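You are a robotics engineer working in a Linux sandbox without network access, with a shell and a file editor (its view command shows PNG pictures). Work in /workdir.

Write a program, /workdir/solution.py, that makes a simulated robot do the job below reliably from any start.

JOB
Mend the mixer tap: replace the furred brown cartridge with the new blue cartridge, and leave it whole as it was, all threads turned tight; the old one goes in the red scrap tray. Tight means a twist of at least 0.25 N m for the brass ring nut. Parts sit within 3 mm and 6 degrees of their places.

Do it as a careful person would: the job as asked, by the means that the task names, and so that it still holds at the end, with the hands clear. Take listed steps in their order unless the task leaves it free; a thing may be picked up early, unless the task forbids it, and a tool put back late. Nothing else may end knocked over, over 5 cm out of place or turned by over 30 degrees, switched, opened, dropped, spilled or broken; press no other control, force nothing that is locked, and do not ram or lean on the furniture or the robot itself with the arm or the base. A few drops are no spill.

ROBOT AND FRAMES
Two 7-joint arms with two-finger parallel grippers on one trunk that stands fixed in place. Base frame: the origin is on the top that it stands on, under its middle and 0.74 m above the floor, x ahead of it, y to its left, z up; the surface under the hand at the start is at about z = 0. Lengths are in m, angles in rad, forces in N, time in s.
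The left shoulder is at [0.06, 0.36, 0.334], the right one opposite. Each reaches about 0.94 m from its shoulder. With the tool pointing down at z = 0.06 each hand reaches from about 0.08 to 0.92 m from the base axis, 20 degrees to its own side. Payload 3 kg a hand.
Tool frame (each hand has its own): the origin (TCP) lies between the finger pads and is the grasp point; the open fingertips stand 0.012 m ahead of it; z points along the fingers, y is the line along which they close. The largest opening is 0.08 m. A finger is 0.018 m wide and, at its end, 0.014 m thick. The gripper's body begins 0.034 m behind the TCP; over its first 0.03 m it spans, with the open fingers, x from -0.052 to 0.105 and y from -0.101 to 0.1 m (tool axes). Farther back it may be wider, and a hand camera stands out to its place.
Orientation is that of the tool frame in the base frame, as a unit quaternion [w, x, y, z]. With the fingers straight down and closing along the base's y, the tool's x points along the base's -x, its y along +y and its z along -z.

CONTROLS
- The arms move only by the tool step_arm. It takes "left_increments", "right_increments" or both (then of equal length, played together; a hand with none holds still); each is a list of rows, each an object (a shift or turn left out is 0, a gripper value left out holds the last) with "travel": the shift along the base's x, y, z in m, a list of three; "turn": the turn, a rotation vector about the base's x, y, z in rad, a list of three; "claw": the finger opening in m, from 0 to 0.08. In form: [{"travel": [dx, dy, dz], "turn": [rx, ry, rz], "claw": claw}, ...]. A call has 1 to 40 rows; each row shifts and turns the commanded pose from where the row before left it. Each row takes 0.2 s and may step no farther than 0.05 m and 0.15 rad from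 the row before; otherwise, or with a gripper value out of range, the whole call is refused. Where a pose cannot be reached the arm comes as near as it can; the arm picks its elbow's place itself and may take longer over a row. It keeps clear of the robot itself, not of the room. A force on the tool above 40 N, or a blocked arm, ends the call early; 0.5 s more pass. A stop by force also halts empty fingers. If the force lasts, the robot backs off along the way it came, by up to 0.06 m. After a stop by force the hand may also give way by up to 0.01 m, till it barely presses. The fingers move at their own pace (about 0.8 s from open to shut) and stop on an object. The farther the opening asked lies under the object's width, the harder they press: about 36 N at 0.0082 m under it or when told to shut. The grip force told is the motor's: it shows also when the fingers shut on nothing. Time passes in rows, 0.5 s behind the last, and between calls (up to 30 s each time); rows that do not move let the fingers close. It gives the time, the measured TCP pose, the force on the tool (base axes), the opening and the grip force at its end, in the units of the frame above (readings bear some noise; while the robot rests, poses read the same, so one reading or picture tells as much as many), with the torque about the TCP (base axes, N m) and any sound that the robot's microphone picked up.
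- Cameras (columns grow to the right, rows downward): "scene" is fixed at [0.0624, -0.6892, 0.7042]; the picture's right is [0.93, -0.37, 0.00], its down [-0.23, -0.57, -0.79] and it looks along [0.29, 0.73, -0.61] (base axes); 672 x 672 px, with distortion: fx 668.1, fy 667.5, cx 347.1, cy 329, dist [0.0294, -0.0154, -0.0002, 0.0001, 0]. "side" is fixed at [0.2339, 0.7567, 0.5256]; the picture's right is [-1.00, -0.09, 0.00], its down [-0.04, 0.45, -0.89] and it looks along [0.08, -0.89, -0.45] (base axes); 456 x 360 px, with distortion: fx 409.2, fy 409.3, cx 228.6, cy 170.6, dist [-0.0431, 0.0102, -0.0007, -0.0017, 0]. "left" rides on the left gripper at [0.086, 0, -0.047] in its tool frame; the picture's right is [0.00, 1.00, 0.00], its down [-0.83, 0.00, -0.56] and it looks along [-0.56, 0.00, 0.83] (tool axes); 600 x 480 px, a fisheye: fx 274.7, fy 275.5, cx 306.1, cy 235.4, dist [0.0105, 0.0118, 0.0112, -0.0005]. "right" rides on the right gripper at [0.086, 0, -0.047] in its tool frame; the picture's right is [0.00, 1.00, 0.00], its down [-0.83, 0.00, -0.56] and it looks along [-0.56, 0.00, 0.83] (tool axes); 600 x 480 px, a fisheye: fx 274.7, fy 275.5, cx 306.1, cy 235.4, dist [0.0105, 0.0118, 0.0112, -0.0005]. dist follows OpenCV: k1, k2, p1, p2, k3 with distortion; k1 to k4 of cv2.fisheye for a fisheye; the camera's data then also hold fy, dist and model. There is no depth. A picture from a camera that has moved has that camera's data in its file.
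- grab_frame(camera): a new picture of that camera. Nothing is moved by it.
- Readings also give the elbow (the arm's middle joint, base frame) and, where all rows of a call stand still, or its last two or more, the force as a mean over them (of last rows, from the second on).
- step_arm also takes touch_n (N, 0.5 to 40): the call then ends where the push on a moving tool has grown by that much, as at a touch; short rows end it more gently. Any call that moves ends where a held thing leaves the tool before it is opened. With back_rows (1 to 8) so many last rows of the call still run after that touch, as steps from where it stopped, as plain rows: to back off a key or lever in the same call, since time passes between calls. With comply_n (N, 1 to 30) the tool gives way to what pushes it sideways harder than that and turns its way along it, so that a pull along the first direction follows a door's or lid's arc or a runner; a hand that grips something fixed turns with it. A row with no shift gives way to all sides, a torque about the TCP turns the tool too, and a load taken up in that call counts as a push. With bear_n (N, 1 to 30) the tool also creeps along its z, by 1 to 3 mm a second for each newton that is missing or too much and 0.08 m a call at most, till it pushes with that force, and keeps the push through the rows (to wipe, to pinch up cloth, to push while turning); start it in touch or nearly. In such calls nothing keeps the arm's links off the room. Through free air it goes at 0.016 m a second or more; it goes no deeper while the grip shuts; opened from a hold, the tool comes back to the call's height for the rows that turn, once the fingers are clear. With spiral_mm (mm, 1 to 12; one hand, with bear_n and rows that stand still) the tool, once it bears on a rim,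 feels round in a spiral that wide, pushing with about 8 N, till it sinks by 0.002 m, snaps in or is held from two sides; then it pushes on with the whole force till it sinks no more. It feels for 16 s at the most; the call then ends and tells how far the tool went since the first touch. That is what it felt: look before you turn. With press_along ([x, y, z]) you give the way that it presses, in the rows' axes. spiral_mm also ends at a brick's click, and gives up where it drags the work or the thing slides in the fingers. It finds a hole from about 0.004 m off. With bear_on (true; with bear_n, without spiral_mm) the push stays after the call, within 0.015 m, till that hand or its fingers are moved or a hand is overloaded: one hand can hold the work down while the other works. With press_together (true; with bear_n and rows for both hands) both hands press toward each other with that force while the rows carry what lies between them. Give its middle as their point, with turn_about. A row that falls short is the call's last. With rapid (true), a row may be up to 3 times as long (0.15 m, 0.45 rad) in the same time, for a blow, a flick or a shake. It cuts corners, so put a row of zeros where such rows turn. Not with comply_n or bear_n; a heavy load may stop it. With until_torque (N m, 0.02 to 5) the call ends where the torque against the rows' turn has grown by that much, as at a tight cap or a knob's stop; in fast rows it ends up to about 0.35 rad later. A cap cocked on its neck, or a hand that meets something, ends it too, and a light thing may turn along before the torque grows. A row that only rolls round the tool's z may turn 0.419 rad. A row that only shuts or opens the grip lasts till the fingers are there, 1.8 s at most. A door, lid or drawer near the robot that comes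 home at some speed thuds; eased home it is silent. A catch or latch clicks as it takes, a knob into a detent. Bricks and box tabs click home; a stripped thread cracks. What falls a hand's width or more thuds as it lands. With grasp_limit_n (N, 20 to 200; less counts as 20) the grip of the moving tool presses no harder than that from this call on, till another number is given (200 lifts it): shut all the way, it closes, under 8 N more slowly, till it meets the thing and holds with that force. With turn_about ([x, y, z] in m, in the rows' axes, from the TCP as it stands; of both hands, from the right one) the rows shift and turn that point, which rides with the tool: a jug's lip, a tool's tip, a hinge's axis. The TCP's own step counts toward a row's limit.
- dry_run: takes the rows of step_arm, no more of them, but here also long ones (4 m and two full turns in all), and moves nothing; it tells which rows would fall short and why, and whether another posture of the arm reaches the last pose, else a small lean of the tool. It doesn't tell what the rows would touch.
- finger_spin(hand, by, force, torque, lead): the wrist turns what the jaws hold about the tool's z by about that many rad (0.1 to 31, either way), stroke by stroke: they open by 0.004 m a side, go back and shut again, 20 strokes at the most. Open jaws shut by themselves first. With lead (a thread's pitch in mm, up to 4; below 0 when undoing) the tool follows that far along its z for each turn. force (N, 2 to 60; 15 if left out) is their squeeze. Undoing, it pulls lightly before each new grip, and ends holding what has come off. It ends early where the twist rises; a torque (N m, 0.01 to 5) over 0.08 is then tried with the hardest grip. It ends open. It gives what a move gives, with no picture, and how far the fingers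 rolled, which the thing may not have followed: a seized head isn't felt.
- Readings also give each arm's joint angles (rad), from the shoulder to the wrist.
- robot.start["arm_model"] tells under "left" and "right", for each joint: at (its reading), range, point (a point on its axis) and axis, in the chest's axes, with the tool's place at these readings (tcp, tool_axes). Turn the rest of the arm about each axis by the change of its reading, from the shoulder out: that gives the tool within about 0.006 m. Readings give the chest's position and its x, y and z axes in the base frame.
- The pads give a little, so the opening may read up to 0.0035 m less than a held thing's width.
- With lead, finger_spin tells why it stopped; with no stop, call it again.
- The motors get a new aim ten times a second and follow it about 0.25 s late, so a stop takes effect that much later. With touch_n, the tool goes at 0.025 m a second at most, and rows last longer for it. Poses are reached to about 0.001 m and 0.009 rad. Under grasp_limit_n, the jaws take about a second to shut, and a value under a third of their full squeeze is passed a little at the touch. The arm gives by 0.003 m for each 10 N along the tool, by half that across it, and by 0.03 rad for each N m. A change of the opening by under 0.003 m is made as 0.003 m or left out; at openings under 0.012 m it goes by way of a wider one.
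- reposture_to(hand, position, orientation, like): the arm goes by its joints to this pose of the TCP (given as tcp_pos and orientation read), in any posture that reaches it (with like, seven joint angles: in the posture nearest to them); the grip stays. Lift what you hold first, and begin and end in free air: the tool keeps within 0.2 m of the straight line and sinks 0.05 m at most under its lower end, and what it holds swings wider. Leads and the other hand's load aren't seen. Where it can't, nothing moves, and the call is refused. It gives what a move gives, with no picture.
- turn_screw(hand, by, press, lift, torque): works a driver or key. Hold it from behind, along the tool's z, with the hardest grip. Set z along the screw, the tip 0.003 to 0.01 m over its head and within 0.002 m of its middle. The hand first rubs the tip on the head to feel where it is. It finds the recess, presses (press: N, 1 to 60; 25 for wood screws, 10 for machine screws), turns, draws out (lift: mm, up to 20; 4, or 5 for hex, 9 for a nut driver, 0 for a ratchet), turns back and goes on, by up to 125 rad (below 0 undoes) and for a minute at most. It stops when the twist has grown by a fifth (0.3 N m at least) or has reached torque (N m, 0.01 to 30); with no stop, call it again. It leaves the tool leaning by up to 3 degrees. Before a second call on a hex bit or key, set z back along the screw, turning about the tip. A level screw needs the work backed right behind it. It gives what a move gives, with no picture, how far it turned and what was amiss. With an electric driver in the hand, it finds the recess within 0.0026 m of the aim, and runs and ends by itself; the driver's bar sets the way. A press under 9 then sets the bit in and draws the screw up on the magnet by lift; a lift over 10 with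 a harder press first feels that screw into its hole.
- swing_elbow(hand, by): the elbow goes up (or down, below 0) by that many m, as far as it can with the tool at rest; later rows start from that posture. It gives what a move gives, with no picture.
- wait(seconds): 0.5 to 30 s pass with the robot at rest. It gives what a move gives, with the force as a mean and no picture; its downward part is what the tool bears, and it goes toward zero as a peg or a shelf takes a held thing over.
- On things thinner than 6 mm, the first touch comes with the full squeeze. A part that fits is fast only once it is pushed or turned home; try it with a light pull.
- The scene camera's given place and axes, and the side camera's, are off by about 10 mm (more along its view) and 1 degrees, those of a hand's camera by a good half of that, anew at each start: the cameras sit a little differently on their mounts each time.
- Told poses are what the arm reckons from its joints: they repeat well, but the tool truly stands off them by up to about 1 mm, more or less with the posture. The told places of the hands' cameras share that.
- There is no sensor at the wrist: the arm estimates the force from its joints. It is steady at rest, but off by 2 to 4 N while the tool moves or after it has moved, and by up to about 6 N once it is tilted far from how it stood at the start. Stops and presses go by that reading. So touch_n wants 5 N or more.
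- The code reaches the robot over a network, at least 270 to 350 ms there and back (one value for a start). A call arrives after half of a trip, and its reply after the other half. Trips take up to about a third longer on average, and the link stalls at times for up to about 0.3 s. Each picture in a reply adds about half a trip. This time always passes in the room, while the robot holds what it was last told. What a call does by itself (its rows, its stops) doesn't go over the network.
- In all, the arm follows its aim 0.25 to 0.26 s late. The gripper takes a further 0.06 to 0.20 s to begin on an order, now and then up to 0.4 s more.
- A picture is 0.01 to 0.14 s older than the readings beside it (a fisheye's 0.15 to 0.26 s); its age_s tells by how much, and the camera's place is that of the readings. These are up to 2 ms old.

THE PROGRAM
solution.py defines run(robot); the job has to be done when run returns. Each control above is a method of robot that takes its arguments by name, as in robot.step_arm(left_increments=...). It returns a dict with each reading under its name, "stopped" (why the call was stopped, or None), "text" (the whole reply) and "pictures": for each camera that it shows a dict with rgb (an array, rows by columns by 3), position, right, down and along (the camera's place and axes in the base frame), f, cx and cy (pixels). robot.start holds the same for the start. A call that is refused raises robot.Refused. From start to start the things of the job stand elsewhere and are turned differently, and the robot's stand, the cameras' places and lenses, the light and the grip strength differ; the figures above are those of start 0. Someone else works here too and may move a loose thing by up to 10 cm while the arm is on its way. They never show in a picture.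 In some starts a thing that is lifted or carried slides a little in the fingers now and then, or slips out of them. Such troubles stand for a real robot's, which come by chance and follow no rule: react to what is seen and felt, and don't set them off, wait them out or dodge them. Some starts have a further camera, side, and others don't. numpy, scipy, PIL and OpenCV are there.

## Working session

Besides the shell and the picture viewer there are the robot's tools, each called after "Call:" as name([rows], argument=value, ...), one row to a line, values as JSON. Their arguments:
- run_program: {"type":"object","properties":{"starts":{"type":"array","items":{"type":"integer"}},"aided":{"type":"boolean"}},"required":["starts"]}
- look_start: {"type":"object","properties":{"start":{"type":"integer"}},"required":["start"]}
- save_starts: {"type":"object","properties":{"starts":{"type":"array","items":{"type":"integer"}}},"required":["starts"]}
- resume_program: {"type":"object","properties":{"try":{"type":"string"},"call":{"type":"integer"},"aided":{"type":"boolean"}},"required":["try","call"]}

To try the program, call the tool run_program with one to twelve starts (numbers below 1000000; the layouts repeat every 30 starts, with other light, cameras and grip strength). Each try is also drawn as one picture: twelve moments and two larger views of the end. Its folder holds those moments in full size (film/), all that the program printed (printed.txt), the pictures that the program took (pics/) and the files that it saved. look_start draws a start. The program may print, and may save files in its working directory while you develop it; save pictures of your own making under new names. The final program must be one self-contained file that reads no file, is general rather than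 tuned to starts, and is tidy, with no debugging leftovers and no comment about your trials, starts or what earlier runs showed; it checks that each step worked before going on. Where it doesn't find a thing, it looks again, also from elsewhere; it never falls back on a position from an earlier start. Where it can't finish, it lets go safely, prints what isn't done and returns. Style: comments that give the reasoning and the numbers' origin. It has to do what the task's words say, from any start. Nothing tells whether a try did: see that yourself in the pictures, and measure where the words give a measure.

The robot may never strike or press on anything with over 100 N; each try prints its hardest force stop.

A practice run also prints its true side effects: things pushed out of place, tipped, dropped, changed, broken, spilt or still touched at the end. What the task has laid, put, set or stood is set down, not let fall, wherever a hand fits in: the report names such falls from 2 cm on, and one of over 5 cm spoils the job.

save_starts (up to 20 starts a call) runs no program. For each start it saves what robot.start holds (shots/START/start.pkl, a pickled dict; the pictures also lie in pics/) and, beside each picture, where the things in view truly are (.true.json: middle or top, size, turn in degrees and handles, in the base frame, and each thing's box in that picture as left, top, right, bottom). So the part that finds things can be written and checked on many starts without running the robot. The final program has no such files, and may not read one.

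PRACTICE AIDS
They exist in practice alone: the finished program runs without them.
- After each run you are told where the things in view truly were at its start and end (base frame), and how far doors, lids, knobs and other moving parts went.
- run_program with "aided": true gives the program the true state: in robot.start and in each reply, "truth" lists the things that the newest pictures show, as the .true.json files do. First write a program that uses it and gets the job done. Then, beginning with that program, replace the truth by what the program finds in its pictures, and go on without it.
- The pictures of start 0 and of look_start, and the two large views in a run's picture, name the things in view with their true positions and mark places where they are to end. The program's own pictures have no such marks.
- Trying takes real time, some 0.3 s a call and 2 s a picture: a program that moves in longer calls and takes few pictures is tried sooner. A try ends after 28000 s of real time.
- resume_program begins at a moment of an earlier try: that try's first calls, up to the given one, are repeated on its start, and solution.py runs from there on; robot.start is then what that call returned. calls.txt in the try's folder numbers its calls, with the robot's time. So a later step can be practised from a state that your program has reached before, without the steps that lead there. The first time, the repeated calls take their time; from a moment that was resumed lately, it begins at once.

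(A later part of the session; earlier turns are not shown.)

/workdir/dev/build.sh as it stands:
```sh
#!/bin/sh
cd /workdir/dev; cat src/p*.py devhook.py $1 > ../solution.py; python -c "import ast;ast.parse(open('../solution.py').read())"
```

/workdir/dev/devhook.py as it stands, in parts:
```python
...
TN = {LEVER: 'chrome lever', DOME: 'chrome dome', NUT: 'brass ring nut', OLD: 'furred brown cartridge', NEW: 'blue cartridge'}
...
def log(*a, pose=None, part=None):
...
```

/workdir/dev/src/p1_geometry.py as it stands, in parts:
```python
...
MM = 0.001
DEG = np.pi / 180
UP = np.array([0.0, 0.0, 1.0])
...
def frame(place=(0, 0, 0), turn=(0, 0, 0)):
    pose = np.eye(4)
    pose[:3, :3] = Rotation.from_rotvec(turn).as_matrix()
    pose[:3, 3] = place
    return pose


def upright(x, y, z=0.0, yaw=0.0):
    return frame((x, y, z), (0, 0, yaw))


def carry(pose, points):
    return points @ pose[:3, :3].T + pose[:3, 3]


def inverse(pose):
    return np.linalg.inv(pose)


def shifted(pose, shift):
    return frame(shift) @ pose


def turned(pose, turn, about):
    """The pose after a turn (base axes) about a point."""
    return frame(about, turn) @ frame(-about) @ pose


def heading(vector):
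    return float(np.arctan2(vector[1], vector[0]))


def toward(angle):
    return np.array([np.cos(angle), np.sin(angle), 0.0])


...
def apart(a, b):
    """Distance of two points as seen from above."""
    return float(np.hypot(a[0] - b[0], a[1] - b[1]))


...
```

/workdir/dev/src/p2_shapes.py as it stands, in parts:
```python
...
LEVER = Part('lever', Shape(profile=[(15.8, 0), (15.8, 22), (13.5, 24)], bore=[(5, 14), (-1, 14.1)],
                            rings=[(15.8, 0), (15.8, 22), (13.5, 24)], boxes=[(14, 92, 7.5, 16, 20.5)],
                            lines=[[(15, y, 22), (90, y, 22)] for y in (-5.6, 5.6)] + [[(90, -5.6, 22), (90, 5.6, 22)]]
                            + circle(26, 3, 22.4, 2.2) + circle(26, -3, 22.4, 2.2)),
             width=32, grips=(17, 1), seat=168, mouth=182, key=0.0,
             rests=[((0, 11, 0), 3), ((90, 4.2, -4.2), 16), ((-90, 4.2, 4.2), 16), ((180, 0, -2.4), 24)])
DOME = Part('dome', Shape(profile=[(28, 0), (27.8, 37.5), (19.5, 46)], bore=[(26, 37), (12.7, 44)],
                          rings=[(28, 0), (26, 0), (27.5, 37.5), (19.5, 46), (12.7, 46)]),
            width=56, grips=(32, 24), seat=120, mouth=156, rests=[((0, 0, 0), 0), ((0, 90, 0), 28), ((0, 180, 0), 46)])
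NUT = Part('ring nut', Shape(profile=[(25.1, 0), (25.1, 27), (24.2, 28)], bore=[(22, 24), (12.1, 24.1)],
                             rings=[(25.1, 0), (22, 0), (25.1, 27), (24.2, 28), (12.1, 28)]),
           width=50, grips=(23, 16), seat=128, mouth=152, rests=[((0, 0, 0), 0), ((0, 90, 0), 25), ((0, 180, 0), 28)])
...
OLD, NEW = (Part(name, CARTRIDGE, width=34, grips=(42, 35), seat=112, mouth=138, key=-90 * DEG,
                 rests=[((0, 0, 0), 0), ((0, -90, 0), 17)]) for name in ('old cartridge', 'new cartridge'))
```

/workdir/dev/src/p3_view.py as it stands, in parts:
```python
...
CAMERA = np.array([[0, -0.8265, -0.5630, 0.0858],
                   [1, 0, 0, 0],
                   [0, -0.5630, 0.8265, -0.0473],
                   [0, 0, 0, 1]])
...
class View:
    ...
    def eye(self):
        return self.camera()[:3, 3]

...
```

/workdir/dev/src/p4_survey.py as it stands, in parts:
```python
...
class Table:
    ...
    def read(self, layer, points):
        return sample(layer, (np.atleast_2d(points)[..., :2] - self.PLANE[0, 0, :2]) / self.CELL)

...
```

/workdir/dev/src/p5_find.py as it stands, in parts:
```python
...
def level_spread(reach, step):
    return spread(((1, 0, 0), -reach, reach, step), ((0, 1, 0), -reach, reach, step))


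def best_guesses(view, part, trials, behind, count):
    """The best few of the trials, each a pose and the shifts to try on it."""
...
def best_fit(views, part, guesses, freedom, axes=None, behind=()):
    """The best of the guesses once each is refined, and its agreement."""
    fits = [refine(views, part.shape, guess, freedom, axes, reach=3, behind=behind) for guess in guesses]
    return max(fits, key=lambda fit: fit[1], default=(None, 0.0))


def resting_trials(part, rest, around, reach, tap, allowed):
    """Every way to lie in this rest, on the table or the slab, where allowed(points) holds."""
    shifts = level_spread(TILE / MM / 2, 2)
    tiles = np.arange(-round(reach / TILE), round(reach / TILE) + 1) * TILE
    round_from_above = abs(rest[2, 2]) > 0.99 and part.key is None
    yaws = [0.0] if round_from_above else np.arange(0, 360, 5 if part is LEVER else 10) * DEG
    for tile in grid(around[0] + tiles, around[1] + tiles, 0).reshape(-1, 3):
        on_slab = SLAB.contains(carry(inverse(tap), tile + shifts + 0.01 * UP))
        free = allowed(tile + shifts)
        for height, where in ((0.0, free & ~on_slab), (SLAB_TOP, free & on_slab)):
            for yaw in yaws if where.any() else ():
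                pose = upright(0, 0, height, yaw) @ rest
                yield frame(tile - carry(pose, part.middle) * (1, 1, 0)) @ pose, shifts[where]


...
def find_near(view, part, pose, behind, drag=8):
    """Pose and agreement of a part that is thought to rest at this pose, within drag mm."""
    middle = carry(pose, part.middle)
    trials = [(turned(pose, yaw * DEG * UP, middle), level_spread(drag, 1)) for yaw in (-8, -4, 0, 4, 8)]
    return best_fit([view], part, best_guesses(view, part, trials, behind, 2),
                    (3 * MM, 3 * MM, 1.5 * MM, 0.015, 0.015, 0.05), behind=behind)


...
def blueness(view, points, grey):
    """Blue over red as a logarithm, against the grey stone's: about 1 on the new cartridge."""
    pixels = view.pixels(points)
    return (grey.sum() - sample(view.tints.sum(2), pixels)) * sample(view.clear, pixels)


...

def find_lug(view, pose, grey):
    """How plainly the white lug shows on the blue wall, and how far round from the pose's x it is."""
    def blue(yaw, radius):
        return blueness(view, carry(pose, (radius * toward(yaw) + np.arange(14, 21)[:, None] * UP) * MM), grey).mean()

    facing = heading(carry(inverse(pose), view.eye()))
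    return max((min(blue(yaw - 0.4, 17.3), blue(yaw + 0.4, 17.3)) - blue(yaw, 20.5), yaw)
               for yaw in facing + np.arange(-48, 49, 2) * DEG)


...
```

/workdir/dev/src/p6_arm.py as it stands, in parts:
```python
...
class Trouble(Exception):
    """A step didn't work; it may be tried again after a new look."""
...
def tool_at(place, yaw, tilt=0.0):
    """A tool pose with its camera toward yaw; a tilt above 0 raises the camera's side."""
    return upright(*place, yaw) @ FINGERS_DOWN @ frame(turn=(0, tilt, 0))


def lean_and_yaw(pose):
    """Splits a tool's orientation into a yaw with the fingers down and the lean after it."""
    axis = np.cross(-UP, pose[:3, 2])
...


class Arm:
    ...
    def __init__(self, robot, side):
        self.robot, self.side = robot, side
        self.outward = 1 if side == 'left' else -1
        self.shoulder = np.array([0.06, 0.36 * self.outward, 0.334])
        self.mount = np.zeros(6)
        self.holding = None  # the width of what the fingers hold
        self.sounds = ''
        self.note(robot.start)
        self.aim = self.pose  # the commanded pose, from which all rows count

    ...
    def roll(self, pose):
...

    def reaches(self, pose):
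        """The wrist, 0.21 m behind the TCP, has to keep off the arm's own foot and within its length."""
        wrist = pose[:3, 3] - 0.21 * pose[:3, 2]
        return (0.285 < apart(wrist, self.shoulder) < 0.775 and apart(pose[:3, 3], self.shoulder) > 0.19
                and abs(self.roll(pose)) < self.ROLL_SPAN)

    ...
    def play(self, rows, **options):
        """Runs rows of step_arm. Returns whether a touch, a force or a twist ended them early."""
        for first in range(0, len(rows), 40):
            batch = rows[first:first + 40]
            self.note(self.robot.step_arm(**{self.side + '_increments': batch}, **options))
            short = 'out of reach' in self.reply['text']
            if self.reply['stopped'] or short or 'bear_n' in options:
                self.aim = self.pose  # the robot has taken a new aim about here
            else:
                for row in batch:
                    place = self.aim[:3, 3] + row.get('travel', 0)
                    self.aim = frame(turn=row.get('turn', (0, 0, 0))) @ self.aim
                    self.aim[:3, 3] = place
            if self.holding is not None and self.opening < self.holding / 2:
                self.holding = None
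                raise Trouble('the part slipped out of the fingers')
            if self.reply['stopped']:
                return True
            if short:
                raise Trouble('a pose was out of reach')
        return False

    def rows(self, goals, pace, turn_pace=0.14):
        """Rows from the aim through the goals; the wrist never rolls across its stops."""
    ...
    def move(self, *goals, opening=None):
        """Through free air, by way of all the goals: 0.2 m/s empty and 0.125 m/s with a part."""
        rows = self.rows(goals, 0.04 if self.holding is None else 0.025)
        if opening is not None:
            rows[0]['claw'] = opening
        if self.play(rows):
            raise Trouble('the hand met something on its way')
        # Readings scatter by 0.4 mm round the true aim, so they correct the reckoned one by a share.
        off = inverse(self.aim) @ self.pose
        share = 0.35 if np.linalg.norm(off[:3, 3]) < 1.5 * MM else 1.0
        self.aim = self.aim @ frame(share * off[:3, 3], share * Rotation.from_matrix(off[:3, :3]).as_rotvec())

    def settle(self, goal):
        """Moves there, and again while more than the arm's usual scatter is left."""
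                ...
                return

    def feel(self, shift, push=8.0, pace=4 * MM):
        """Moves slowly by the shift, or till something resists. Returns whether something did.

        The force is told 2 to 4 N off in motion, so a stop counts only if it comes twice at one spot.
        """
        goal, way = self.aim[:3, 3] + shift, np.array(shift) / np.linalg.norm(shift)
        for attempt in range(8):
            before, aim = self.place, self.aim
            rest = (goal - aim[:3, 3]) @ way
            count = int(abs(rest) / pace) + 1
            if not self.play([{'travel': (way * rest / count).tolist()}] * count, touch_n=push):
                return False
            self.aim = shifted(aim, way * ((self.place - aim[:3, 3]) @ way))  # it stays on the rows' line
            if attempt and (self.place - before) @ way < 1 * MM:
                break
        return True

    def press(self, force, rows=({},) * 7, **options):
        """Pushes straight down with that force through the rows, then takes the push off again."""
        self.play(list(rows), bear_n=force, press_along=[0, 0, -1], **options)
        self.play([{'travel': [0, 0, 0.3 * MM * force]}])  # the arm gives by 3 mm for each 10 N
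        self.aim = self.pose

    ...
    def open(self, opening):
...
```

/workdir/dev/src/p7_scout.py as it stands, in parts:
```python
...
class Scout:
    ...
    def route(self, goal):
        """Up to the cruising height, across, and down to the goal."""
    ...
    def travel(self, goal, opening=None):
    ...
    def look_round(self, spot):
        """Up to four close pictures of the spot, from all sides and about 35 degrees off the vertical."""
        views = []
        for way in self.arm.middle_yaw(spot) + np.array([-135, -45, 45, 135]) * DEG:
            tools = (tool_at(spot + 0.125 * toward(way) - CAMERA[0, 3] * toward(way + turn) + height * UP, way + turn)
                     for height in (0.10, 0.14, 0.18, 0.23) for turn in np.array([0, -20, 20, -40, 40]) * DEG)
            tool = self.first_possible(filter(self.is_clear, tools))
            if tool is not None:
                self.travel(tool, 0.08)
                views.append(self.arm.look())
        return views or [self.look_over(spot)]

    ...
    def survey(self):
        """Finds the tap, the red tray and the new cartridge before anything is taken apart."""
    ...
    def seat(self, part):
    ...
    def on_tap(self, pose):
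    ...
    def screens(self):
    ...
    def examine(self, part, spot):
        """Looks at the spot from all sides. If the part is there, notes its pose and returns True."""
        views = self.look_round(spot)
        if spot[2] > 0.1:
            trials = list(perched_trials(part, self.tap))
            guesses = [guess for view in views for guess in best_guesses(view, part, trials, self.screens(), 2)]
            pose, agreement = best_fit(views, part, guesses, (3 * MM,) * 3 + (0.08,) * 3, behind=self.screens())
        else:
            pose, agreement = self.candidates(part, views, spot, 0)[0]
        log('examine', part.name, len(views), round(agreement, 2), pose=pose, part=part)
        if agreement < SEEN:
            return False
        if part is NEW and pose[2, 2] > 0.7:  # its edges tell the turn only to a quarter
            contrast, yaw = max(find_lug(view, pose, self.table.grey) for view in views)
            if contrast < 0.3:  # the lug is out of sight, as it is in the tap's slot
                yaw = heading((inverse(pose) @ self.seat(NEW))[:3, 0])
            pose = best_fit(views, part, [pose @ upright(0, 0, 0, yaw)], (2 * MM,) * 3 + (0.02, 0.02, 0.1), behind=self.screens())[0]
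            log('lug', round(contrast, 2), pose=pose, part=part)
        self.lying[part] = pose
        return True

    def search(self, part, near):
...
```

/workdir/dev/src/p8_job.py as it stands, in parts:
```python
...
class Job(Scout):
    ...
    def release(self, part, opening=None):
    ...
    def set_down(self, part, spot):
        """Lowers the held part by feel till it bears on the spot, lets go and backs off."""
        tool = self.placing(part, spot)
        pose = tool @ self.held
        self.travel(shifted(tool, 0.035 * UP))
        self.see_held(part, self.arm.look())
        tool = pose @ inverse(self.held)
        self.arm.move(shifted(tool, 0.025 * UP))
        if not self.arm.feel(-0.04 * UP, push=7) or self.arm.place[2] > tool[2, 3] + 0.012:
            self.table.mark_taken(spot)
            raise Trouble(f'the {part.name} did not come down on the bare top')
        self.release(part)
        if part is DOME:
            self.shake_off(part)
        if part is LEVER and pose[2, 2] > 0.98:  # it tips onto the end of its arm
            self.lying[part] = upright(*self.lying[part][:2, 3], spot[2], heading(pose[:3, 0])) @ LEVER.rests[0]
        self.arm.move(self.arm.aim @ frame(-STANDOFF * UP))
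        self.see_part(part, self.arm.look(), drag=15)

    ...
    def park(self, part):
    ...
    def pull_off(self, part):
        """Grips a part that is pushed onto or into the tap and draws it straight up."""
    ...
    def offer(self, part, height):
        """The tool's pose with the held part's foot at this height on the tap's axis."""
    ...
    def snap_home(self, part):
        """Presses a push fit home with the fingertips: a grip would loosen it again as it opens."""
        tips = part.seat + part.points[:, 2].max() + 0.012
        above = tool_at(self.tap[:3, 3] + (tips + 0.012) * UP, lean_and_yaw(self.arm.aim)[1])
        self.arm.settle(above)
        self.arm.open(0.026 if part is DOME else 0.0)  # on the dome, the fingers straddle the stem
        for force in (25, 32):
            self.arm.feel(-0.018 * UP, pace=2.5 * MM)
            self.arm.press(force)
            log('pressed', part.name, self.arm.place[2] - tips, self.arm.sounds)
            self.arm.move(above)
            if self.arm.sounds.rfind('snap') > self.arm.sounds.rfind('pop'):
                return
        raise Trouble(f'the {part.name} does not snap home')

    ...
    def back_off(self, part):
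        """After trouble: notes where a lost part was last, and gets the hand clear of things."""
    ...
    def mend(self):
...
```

```bash
cd /workdir/dev; cat > ed.py <<'EOF'
def sub(f, a, b, n=1):
    f = __import__('glob').glob('/workdir/dev/src/' + f + '*')[0]
    s = open(f).read(); assert s.count(a) >= 1, (f, a)
    assert n == 0 or s.count(a) == 1, ('many', f, a)
    open(f, 'w').write(s.replace(a, b))
EOF
python - <<'EOF'
from ed import sub
sub('p5', '''    trials = [(turned(pose, yaw * DEG * UP, middle), level_spread(drag, 1)) for yaw in (-8, -4, 0, 4, 8)]
    return best_fit([view], part, best_guesses(view, part, trials, behind, 2),
                    (3 * MM, 3 * MM, 1.5 * MM, 0.015, 0.015, 0.05), behind=behind)
''', '''    yaws = (0,) if looks_round(part, pose) else (-8, -4, 0, 4, 8)
    trials = [(turned(pose, yaw * DEG * UP, middle), level_spread(drag, 1)) for yaw in yaws]
    freedom = (3 * MM, 3 * MM, 0, 0, 0, 0.05 * (len(yaws) > 1))  # one view tells height and lean too poorly
    return best_fit([view], part, best_guesses(view, part, trials, behind, 2), freedom, behind=behind)
''')
sub('p5', '''def resting_trials(''', '''def looks_round(part, pose):
    return abs(pose[2, 2]) > 0.99 and part.key is None


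def resting_trials(''')
sub('p5', '''    round_from_above = abs(rest[2, 2]) > 0.99 and part.key is None
    yaws = [0.0] if round_from_above else''', '''    yaws = [0.0] if looks_round(part, rest) else''')
sub('p5', '''def find_lug(view, pose, grey):
    """How plainly the white lug shows on the blue wall, and how far round from the pose's x it is."""
    def blue(yaw, radius):
        return blueness(view, carry(pose, (radius * toward(yaw) + np.arange(14, 21)[:, None] * UP) * MM), grey).mean()

    facing = heading(carry(inverse(pose), view.eye()))
    return max((min(blue(yaw - 0.4, 17.3), blue(yaw + 0.4, 17.3)) - blue(yaw, 20.5), yaw)
               for yaw in facing + np.arange(-48, 49, 2) * DEG)
''', '''def lug_contrast(views, pose, grey):
    """How plainly the white lug shows on the blue wall where this pose has it; None if no view faces it."""
    def blue(view, yaw, radius):
        return blueness(view, carry(pose, (radius * toward(yaw) + np.arange(14, 21)[:, None] * UP) * MM), grey).mean()

    facing = [view for view in views if abs(heading(carry(inverse(pose), view.eye()))) < 50 * DEG]
    return max((min(blue(view, yaw - 0.35, 17.3), blue(view, yaw + 0.35, 17.3)) - blue(view, yaw, 20.5)
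                for view in facing for yaw in np.arange(-8, 9, 2) * DEG), default=None)
''')
sub('p7', '''        if part is NEW and pose[2, 2] > 0.7:  # its edges tell the turn only to a quarter
            contrast, yaw = max(find_lug(view, pose, self.table.grey) for view in views)
            if contrast < 0.3:  # the lug is out of sight, as it is in the tap's slot
                yaw = heading((inverse(pose) @ self.seat(NEW))[:3, 0])
            pose = best_fit(views, part, [pose @ upright(0, 0, 0, yaw)], (2 * MM,) * 3 + (0.02, 0.02, 0.1), behind=self.screens())[0]
            log('lug', round(contrast, 2), pose=pose, part=part)
        self.lying[part] = pose
        return True
''', '''        self.lying[part] = self.with_lug(views, pose) if part is NEW and pose[2, 2] > 0.7 else pose
        return True

    def with_lug(self, views, pose):
        """The square stem tells the cartridge's turn only to a quarter; the lug tells the rest."""
        quarters = [pose @ upright(0, 0, 0, k * np.pi / 2) for k in range(4)]
        if self.on_tap(pose) and pose[2, 3] < NEW.seat + 0.012:  # that deep, the lug is in its slot
            return max(quarters, key=lambda quarter: quarter[:3, 0] @ self.seat(NEW)[:3, 0])
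        # It shows with 0.4 and more, a bare wall with about 0; a side that wasn't seen lies between.
        contrasts = [lug_contrast(views, quarter, self.table.grey) for quarter in quarters]
        pose = quarters[np.argmax([0.2 if contrast is None else contrast for contrast in contrasts])]
        log('lug', [c and round(float(c), 2) for c in contrasts], pose=pose, part=NEW)
        return pose
''')
sub('p7', '''            tools = (tool_at(spot + 0.125 * toward(way) - CAMERA[0, 3] * toward(way + turn) + height * UP, way + turn)
                     for height in (0.10, 0.14, 0.18, 0.23) for turn in np.array([0, -20, 20, -40, 40]) * DEG)
''', '''            tools = (tool_at(spot + aside * toward(way) - CAMERA[0, 3] * toward(way + turn) + height * UP, way + turn)
                     for aside, height in ((0.125, 0.10), (0.09, 0.08), (0.125, 0.15), (0.07, 0.11), (0.125, 0.23))
                     for turn in np.array([0, -20, 20, -40, 40]) * DEG)
''')
sub('p6', '''            short = 'out of reach' in self.reply['text']
            if self.reply['stopped'] or short or 'bear_n' in options:''', '''            self.fell_short = 'out of reach' in self.reply['text']
            if self.reply['stopped'] or self.fell_short or 'bear_n' in options:''')
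sub('p6', '''                return True
            if short:
                raise Trouble('a pose was out of reach')
        return False
''', '''                return True
            if self.fell_short:
                break
        return False
''')
sub('p6', '''            raise Trouble('the hand met something on its way')
''', '''            raise Trouble('the hand met something on its way')
        if self.fell_short and np.linalg.norm(self.place - goals[-1][:3, 3]) > 0.02:
            raise Trouble('a pose was out of reach')
''')
sub('p6', '''                return

    def feel''', '''                return
        if self.fell_short:
            raise Trouble('a pose was out of reach')

    def feel''')
sub('p6', "        self.sounds = ''\n", "        self.sounds = ''\n        self.fell_short = False\n")
sub('p6', '''    def press(self, force, rows=({},) * 7, **options):
        """Pushes straight down with that force through the rows, then takes the push off again."""
        self.play(list(rows), bear_n=force, press_along=[0, 0, -1], **options)
        self.play([{'travel': [0, 0, 0.3 * MM * force]}])  # the arm gives by 3 mm for each 10 N
''', '''    def press(self, force, rows=({},) * 7, lift=0.0, **options):
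        """Pushes straight down with that force through the rows, then takes the push off and lifts."""
        self.play(list(rows), bear_n=force, press_along=[0, 0, -1], **options)
        self.play([{'travel': [0, 0, 0.3 * MM * force + lift]}])  # the arm gives by 3 mm for each 10 N
''')
sub('p6', '''        return (0.285 < apart(wrist, self.shoulder) < 0.775 and apart(pose[:3, 3], self.shoulder) > 0.19
                and abs(self.roll(pose)) < self.ROLL_SPAN)''', '''        return (0.285 < apart(wrist, self.shoulder) < 0.775 and apart(pose[:3, 3], self.shoulder) > 0.19
                and apart(wrist, self.shoulder * (1, -1, 1)) > 0.22 and abs(self.roll(pose)) < self.ROLL_SPAN)''')
sub('p6', "has to keep off the arm's own foot and within its length", "has to keep off both arms' feet and within this one's length")
sub('p8', "for force in (25, 32):", "for force in (25, 25, 30):")
sub('p8', "            self.arm.press(force)\n", "            self.arm.press(force, lift=0.022)  # briskly, as the side load would loosen it on a slow way off\n")
sub('p8', '''        if part is LEVER and pose[2, 2] > 0.98:  # it tips onto the end of its arm
            self.lying[part] = upright(*self.lying[part][:2, 3], spot[2], heading(pose[:3, 0])) @ LEVER.rests[0]
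''', '')
sub('p8', '''        self.release(part)
        if part is DOME:''', '''        self.release(part)
        if pose[2, 2] > 0.8:
            self.lying[part] = upright(*self.lying[part][:2, 3], spot[2], heading(pose[:3, 0])) @ part.rests[0]
        if part is DOME:''')
EOF
cat > d6.py <<'EOF'
def run(robot):
    job = Job(robot); arm = job.arm
    job.survey(); out = {}
    for part in (LEVER, DOME):
        for k in range(10):
          try:
            arm.sounds = ''; job.lying.pop(part, None); job.pull_off(part); s0 = arm.sounds
            arm.settle(job.offer(part, part.mouth + 0.003)); arm.sounds = ''
            arm.feel(-(part.mouth - part.seat + 0.009) * UP, pace=2.5 * MM)
            job.release(part); arm.move(arm.aim @ frame(-0.035 * UP)); s1 = arm.sounds; arm.sounds = ''
            tips = part.seat + part.points[:, 2].max() + 0.012
            above = tool_at(job.tap[:3, 3] + (tips + 0.012) * UP, lean_and_yaw(arm.aim)[1])
            arm.settle(above); arm.open(0.026 if part is DOME else 0.0)
            arm.feel(-0.018 * UP, pace=2.5 * MM); z0 = arm.place[2] - tips
            if k % 2 == 0: arm.press(25, lift=0.022)
            else: arm.play([{'travel': [0, 0, -0.001]}] * 12 + [{'travel': [0, 0, 0.02]}], touch_n=20, back_rows=1)
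            arm.move(shifted(above, 0.02 * UP))
            out.setdefault((part.name, k % 2), []).append(('(%s) %s|%s %.1f' % (s0, s1, arm.sounds, z0 * 1000)).replace('heard: ', ' '))
          except Trouble as e: print(e); job.back_off(part)
        if part is LEVER: job.lying.pop(part, None); job.pull_off(LEVER); job.park(LEVER)
    for k, v in out.items(): print(k, '; '.join(v))
EOF
./build.sh d6.py
```

```text
(no output)
```

Call:
run_program(starts=[0,1,4,7,32,46], aided=true)

```text
start 0: the program ran to its end; ended at 778 s after 494 calls; force stops 1, the hardest at 40 N; side effects: none; picture: runs/022_start0/film.png
truly, at the start (base frame, m): spare mixer tap middle [0.251, -0.028, 0.069], turned -116.0 degrees; blue cartridge middle [0.246, 0.225, 0.039], turned -90.0 degrees; chrome dome middle [0.275, 0.021, 0.143], turned -116.0 degrees; chrome lever middle [0.258, -0.013, 0.18], turned -116.0 degrees; tap scrap top [0.246, -0.278, 0.004], turned -70.0 degrees; mixer tap leaflet middle [0.512, 0.168, 0.133], turned -84.0 degrees
truly, at the end (base frame, m): spare mixer tap middle [0.251, -0.028, 0.069], turned -116.0 degrees; blue cartridge middle [0.246, 0.225, 0.039], turned -90.0 degrees; brass ring nut middle [0.275, 0.021, 0.142], turned -116.0 degrees; chrome dome middle [0.275, 0.021, 0.143], turned -56.0 degrees; chrome lever middle [0.349, -0.199, 0.008], turned -106.0 degrees; furred brown cartridge middle [0.273, 0.022, 0.147], turned -116.0 degrees; tap scrap top [0.246, -0.278, 0.004], turned -70.0 degrees; white spares tray middle [0.248, 0.225, 0.007], turned -90.0 degrees; mixer tap leaflet middle [0.512, 0.168, 0.133], turned -84.0 degrees; red scrap tray middle [0.246, -0.278, 0.013], turned -70.0 degrees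; folded teal t-shirt middle [0.083, 0.771, 0.03], turned -89.0 degrees; folded teal t-shirt middle [0.089, 0.776, 0.01], turned -91.0 degrees
('lever', 0) ( pop) | snap 1.9; () | snap 2.1; () | snap 1.7; () | snap 1.9; () | snap 2.0
('lever', 1) ( pop) | 1.8; ( pop) | 1.9; ( pop) | 1.9; ( pop) | 1.9; ( pop) | 2.1
('dome', 0) ( pop) | snap 1.5; ( pop) | snap 1.5; ( pop) | snap 1.4; ( pop) | snap 1.6; ( pop)  snap| 0.5
('dome', 1) ( pop) | snap 1.7; ( pop) | snap 1.6; ( pop) | snap 1.6; ( pop) | snap 1.7; ( pop) | snap 1.6

start 1: the program ran to its end; ended at 809 s after 497 calls; force stops 0; side effects: none; picture: runs/022_start1/film.png
truly, at the start (base frame, m): spare mixer tap middle [0.379, -0.044, 0.069], turned -81.0 degrees; blue cartridge middle [0.346, 0.225, 0.039], turned -90.0 degrees; chrome dome middle [0.37, 0.01, 0.143], turned -81.0 degrees; chrome lever middle [0.376, -0.027, 0.18], turned -81.0 degrees; tap scrap top [0.389, -0.286, 0.004], turned -84.0 degrees; mixer tap leaflet middle [0.622, 0.225, 0.133], turned -88.0 degrees; red scrap tray middle [0.389, -0.286, 0.013], turned -84.0 degrees
truly, at the end (base frame, m): spare mixer tap middle [0.379, -0.044, 0.069], turned -81.0 degrees; blue cartridge middle [0.346, 0.225, 0.039], turned -90.0 degrees; brass ring nut middle [0.37, 0.01, 0.142], turned -81.0 degrees; chrome dome middle [0.37, 0.01, 0.143], turned -124.0 degrees; chrome lever middle [0.209, 0.12, 0.008], turned -180.0 degrees; furred brown cartridge middle [0.368, 0.01, 0.147], turned -81.0 degrees; tap scrap top [0.389, -0.286, 0.004], turned -84.0 degrees; white spares tray middle [0.348, 0.225, 0.007], turned -90.0 degrees; mixer tap leaflet middle [0.622, 0.225, 0.133], turned -88.0 degrees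; red scrap tray middle [0.389, -0.286, 0.013], turned -84.0 degrees; folded teal t-shirt middle [0.183, 0.771, 0.03], turned -89.0 degrees; folded teal t-shirt middle [0.189, 0.776, 0.01], turned -91.0 degrees
('lever', 0) ( pop) | snap 1.9; () | snap 1.8; () | snap 1.8; () | snap 1.9; () | snap 1.8
('lever', 1) ( pop) | 1.9; ( pop) | 2.0; ( pop) | 1.8; ( pop) | 2.0; ( pop) | 1.9
('dome', 0) ( pop) | snap 1.4; ( pop) | snap 1.4; ( pop) | snap 1.4; () | snap 1.3; ( pop) | snap 1.3
('dome', 1) ( pop) | snap 1.3; ( pop) | snap 1.4; ( pop) | 1.3; ( pop) | snap 1.3; ( pop) | snap 1.4

start 4: the program ran to its end; ended at 755 s after 481 calls; force stops 0; side effects: none; picture: runs/022_start4/film.png
truly, at the start (base frame, m): spare mixer tap middle [0.38, 0.012, 0.069], turned -79.0 degrees; blue cartridge middle [0.346, 0.225, 0.039], turned -90.0 degrees; chrome dome middle [0.37, 0.066, 0.143], turned -79.0 degrees; chrome lever middle [0.377, 0.028, 0.18], turned -79.0 degrees; tap scrap top [0.362, -0.266, 0.004], turned -96.0 degrees; mixer tap leaflet middle [0.613, 0.21, 0.133], turned -85.0 degrees; white spares tray middle [0.348, 0.225, 0.007], turned -90.0 degrees; red scrap tray middle [0.362, -0.266, 0.013], turned -96.0 degrees
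truly, at the end (base frame, m): spare mixer tap middle [0.38, 0.012, 0.069], turned -79.0 degrees; blue cartridge middle [0.346, 0.225, 0.039], turned -90.0 degrees; brass ring nut middle [0.37, 0.066, 0.142], turned -79.0 degrees; chrome dome middle [0.37, 0.066, 0.143], turned -97.0 degrees; chrome lever middle [0.52, -0.129, 0.008], turned 180.0 degrees; furred brown cartridge middle [0.369, 0.065, 0.147], turned -79.0 degrees; tap scrap top [0.362, -0.266, 0.004], turned -96.0 degrees; white spares tray middle [0.348, 0.225, 0.007], turned -90.0 degrees; mixer tap leaflet middle [0.613, 0.21, 0.133], turned -85.0 degrees; red scrap tray middle [0.362, -0.266, 0.013], turned -96.0 degrees; folded teal t-shirt middle [0.183, 0.771, 0.03], turned -89.0 degrees; folded teal t-shirt middle [0.189, 0.776, 0.01], turned -91.0 degrees
('lever', 0) ( pop) | snap 2.2; () | snap 2.1; () | 1.9; () | snap 1.8; () | snap 1.9
('lever', 1) ( pop) | 2.0; ( pop) | 1.8; () | 1.8; ( pop) | 1.9; ( pop) | 1.8
('dome', 0) ( pop) | snap 1.4; ( pop) | snap 1.3; ( pop) | snap 1.5; () | snap 1.6; ( pop) | snap 1.6
('dome', 1) ( pop) | snap 1.4; ( pop) | snap 1.6; ( pop) | 1.4; ( pop) | snap 1.4; ( pop) | snap 1.2

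start 7: the program ran to its end; ended at 787 s after 490 calls; force stops 0; side effects: none; picture: runs/022_start7/film.png
truly, at the start (base frame, m): spare mixer tap middle [0.302, -0.021, 0.069], turned -80.0 degrees; blue cartridge middle [0.346, 0.225, 0.039], turned -90.0 degrees; chrome dome middle [0.293, 0.033, 0.143], turned -80.0 degrees; chrome lever middle [0.3, -0.005, 0.18], turned -80.0 degrees; tap scrap top [0.331, -0.267, 0.004], turned -90.0 degrees; mixer tap leaflet middle [0.609, 0.216, 0.133], turned -86.0 degrees; white spares tray middle [0.348, 0.225, 0.007], turned -90.0 degrees
truly, at the end (base frame, m): spare mixer tap middle [0.302, -0.021, 0.069], turned -80.0 degrees; blue cartridge middle [0.346, 0.225, 0.039], turned -90.0 degrees; brass ring nut middle [0.293, 0.033, 0.142], turned -80.0 degrees; chrome dome middle [0.293, 0.033, 0.143], turned -39.0 degrees; chrome lever middle [0.451, -0.13, 0.008], turned -168.0 degrees; furred brown cartridge middle [0.291, 0.032, 0.147], turned -80.0 degrees; tap scrap top [0.331, -0.267, 0.004], turned -90.0 degrees; white spares tray middle [0.348, 0.225, 0.007], turned -90.0 degrees; red scrap tray middle [0.331, -0.267, 0.013], turned -90.0 degrees; mixer tap leaflet middle [0.609, 0.216, 0.133], turned -86.0 degrees; folded teal t-shirt middle [0.183, 0.771, 0.03], turned -89.0 degrees; folded teal t-shirt middle [0.189, 0.776, 0.01], turned -91.0 degrees
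('lever', 0) ( pop) | snap 1.8; () | snap 1.8; () | snap 1.7; () | snap 1.7; () | snap 2.0
('lever', 1) ( pop) | 1.7; ( pop) | 1.7; ( pop) | 1.7; ( pop) | 1.7; ( pop) | 1.7
('dome', 0) ( pop) | snap 1.3; ( pop) | snap 1.4; ( pop) | snap 1.4; ( pop) | snap 1.4; ( pop) | snap 1.3
('dome', 1) ( pop) | snap 1.3; ( pop) | snap 1.3; ( pop) | snap 1.3; ( pop) | snap 1.3; ( pop) | snap 1.5

start 32: the program ran to its end; ended at 836 s after 490 calls; force stops 0; side effects: none; picture: runs/022_start32/film.png
truly, at the start (base frame, m): spare mixer tap middle [0.3, 0.084, 0.069], turned -123.0 degrees; blue cartridge middle [0.346, 0.325, 0.039], turned -90.0 degrees; chrome dome middle [0.33, 0.13, 0.143], turned -123.0 degrees; chrome lever middle [0.309, 0.098, 0.18], turned -123.0 degrees; tap scrap top [0.374, -0.157, 0.004], turned -74.0 degrees; red scrap tray middle [0.374, -0.157, 0.013], turned -74.0 degrees; mixer tap leaflet middle [0.578, 0.217, 0.133], turned -86.0 degrees
truly, at the end (base frame, m): spare mixer tap middle [0.3, 0.084, 0.069], turned -123.0 degrees; blue cartridge middle [0.346, 0.325, 0.039], turned -90.0 degrees; brass ring nut middle [0.33, 0.13, 0.142], turned -123.0 degrees; chrome dome middle [0.33, 0.13, 0.143], turned 5.0 degrees; chrome lever middle [0.491, -0.101, 0.008], turned 135.0 degrees; furred brown cartridge middle [0.329, 0.13, 0.147], turned -123.0 degrees; tap scrap top [0.374, -0.157, 0.004], turned -74.0 degrees; mixer tap leaflet middle [0.578, 0.217, 0.133], turned -86.0 degrees; white spares tray middle [0.348, 0.325, 0.007], turned -90.0 degrees; red scrap tray middle [0.374, -0.157, 0.013], turned -74.0 degrees; folded teal t-shirt middle [0.183, 0.871, 0.03], turned -89.0 degrees; folded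 teal t-shirt middle [0.189, 0.877, 0.01], turned -91.0 degrees
('lever', 0) ( pop) | snap 1.4; () | snap 1.5; () | snap 1.6; () | snap 1.5; () | snap 1.5
('lever', 1) ( pop) | 1.8; ( pop) | 1.6; ( pop) | 1.5; ( pop) | 1.6; ( pop) | 1.3
('dome', 0) ( pop) | snap 0.9; ( pop) | snap 1.2; ( pop) | snap 1.3; ( pop) | snap 1.0; ( pop) | snap 1.1
('dome', 1) ( pop) | snap 1.0; ( pop) | snap 1.1; ( pop) | snap 1.1; ( pop) | snap 1.0; ( pop) | snap 1.3

start 46: the program ran to its end; ended at 793 s after 493 calls; force stops 0; side effects: none; picture: runs/022_start46/film.png
truly, at the start (base frame, m): spare mixer tap middle [0.25, 0.093, 0.069], turned -79.0 degrees; blue cartridge middle [0.346, 0.325, 0.039], turned -90.0 degrees; chrome dome middle [0.239, 0.146, 0.143], turned -79.0 degrees; chrome lever middle [0.247, 0.109, 0.18], turned -79.0 degrees; tap scrap top [0.363, -0.2, 0.004], turned -112.0 degrees; mixer tap leaflet middle [0.608, 0.273, 0.133], turned -85.0 degrees; white spares tray middle [0.348, 0.325, 0.007], turned -90.0 degrees
truly, at the end (base frame, m): spare mixer tap middle [0.25, 0.093, 0.069], turned -79.0 degrees; blue cartridge middle [0.346, 0.325, 0.039], turned -90.0 degrees; brass ring nut middle [0.239, 0.146, 0.142], turned -79.0 degrees; chrome dome middle [0.239, 0.146, 0.143], turned 61.0 degrees; chrome lever middle [0.379, 0.161, 0.008], turned -105.0 degrees; furred brown cartridge middle [0.237, 0.146, 0.147], turned -79.0 degrees; tap scrap top [0.363, -0.2, 0.004], turned -112.0 degrees; white spares tray middle [0.348, 0.325, 0.007], turned -90.0 degrees; folded teal t-shirt middle [0.183, 0.871, 0.03], turned -89.0 degrees; mixer tap leaflet middle [0.608, 0.273, 0.133], turned -85.0 degrees; folded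 teal t-shirt middle [0.189, 0.877, 0.01], turned -91.0 degrees; red scrap tray middle [0.363, -0.2, 0.013], turned -112.0 degrees
('lever', 0) ( pop) | snap 1.6; () | snap 1.4; () | snap 1.4; () | snap 1.4; () | snap 1.5
('lever', 1) ( pop) | 1.6; ( pop) | 1.5; ( pop) | 1.5; ( pop) | 1.4; ( pop) | 1.4
('dome', 0) ( pop) | snap 1.1; ( pop) | snap 1.1; ( pop) | snap 1.2; ( pop) | snap 1.0; ( pop) | snap 1.2
('dome', 1) ( pop) | snap 1.1; ( pop) | snap 1.1; ( pop) | snap 1.0; ( pop) | snap 1.1; ( pop) | snap 1.1
```

```bash
cd /workdir/runs; grep -B3 -A2 'passed its limit' 022_start0/log.txt | cut -c1-230; grep -h '^# lug\|^# examine' 022_*/log.txt | cut -c1-200; grep -h 'F=.*snap' 022_*/log.txt | sed 's/.*F=\[\([^]]*\)\].*/\1/' | awk '{print int($3)}' | sort -n | uniq -c | tr '\n' ';'
```

```text
[770.9] r p=[0.2751 0.0217 0.1903] yaw=-134.2 lean=[ 0.  -0.1] F=[ 0.1 -1.3 -0.7] Tz=0.05 w=0.0255 g=0 j7=0.02 
[773.0] r p=[0.275  0.0221 0.1796] yaw=-134.2 lean=[ 0.  -0.1] F=[ 1.2 -0.8  3.1] Tz=0.01 w=0.0255 g=0 j7=0.07 stopped in row 7 (right hand): the force on the tool changed by as much as was asked; the commanded pose now lies on th
[774.4] r p=[0.275  0.0216 0.1796] yaw=-134.2 lean=[ 0.  -0.1] F=[-0.5 -1.6  2.7] Tz=0.01 w=0.0255 g=0 j7=0.06 stopped in row 3 (right hand): the force on the tool changed by as much as was asked; the commanded pose now lies on th
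[776.5] r p=[0.2756 0.0221 0.1786] yaw=-134.2 lean=[ 0. -0.] F=[-1.2 -0.7  2.6] Tz=0.06 w=0.0255 g=0 j7=0.07 heard: snap | stops so far: 1, the hardest at 40 N | stopped in row 7 (right hand): the force on the tool passed its limi
[777.6] r p=[0.2746 0.0216 0.2096] yaw=-134.2 lean=[ 0.  -0.1] F=[ 0.9  0.3 -0.1] Tz=0.01 w=0.0255 g=0 j7=-0.02 stops so far: 1, the hardest at 40 N
# examine new cartridge 3 0.46 at [0.247 0.225 0.04 ] tilt 0 ERR [0.6 0.2 0.5] dyaw -2.8 truetilt 0
# lug [0.14, 0.19, 0.21, None] at [0.25  0.225 0.04 ] tilt 0 ERR [4.  0.1 0.4] dyaw 177.2 truetilt 0
# examine new cartridge 4 0.44 at [0.347 0.225 0.039] tilt 0 ERR [ 1.1 -0.3 -0.7] dyaw -2.2 truetilt 0
# lug [0.32, 0.19, 0.14, 0.19] at [0.347 0.225 0.039] tilt 0 ERR [ 1.1 -0.3 -0.7] dyaw -2.2 truetilt 0
# examine new cartridge 4 0.44 at [0.346 0.325 0.04 ] tilt 0 ERR [-0.6  0.2  0.1] dyaw -2.7 truetilt 0
# lug [0.3, 0.13, 0.16, 0.29] at [0.346 0.325 0.04 ] tilt 0 ERR [-0.6  0.2  0.1] dyaw -2.7 truetilt 0
# examine new cartridge 4 0.47 at [0.347 0.225 0.039] tilt 0 ERR [ 0.5 -0.3 -0.8] dyaw -0.7 truetilt 0
# lug [0.35, 0.18, 0.14, 0.15] at [0.347 0.225 0.039] tilt 0 ERR [ 0.5 -0.3 -0.8] dyaw -0.7 truetilt 0
# examine new cartridge 4 0.43 at [0.347 0.325 0.039] tilt 1 ERR [ 0.6 -0.4 -0.6] dyaw -1.3 truetilt 0
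# lug [0.34, 0.15, 0.22, 0.31] at [0.347 0.325 0.039] tilt 1 ERR [ 0.6 -0.4 -0.6] dyaw -1.3 truetilt 0
# examine new cartridge 4 0.42 at [0.347 0.225 0.039] tilt 1 ERR [ 0.9 -0.4 -0.2] dyaw -2.8 truetilt 0
# lug [0.28, 0.09, 0.15, 0.14] at [0.347 0.225 0.039] tilt 1 ERR [ 0.9 -0.4 -0.2] dyaw -2.8 truetilt 0
      1 -2;     12 -1;     11 0;      3 1;      1 2;      1 8;      3 22;      7 23;     13 24;     23 25;     10 26;      1 27;      1 28;
```

```bash
cd /workdir/dev; python - <<'EOF'
from ed import sub
sub('p8', "for force in (25, 25, 30):", "for force in (28, 30, 30):  # the lever takes about 25 N, the dome 20")
EOF
cat > d7.py <<'EOF'
# fault injection: every part is let fall once, somewhere on its way
import traceback
def run(robot):
    job = Job(robot); arm = job.arm; rng = np.random.default_rng(int(1e4 * arm.place[0]) + SEED)
    left = dict(DROPS); travel = job.travel; now = [None]
    bring = job.bring
    def bring2(part, *a, **k):
        now[0] = part; return bring(part, *a, **k)
    job.bring = bring2
    def travel2(goal, opening=None):
        part = now[0]
        if arm.holding is not None and left.get(part, 0) > 0 and rng.random() < 0.5:
            left[part] -= 1
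            up, over, _ = job.route(goal); u = rng.random()
            if u < 0.25 and arm.aim[2, 3] < 0.2: arm.move(shifted(arm.aim, rng.random() * (up[2, 3] - arm.aim[2, 3]) * UP))
            elif u < 0.75:
                arm.move(up); rows = arm.rows([over], 0.025); arm.play(rows[:max(1, int(len(rows) * rng.random()))])
            else: arm.move(up); arm.move(over, shifted(over, rng.random() * (goal[2, 3] - over[2, 3]) * UP))
            arm.play([{'claw': 0.08}, {}, {}, {}, {}, {}]); arm.holding = None
            rep = robot.grab_frame(camera='right'); t = {x['name']: x for x in rep['truth']}.get(TN[part])
            print('DROP', part.name, arm.place.round(2), '->', t and (t['centre'], t['tilt'])); log('DROP', part.name)
            raise Trouble('injected')
        travel(goal, opening)
    job.travel = travel2
    try:
        job.mend(); print('finished', round(_time.process_time()))
    except (Trouble, Lost) as e:
        print('GAVE UP', e, [f.name for f in traceback.extract_tb(e.__traceback__)], job.arm.place)
SEED = 0
DROPS = {LEVER: 1, DOME: 1, NUT: 1, OLD: 1, NEW: 1}
EOF
./build.sh d7.py
```

```text
(no output)
```

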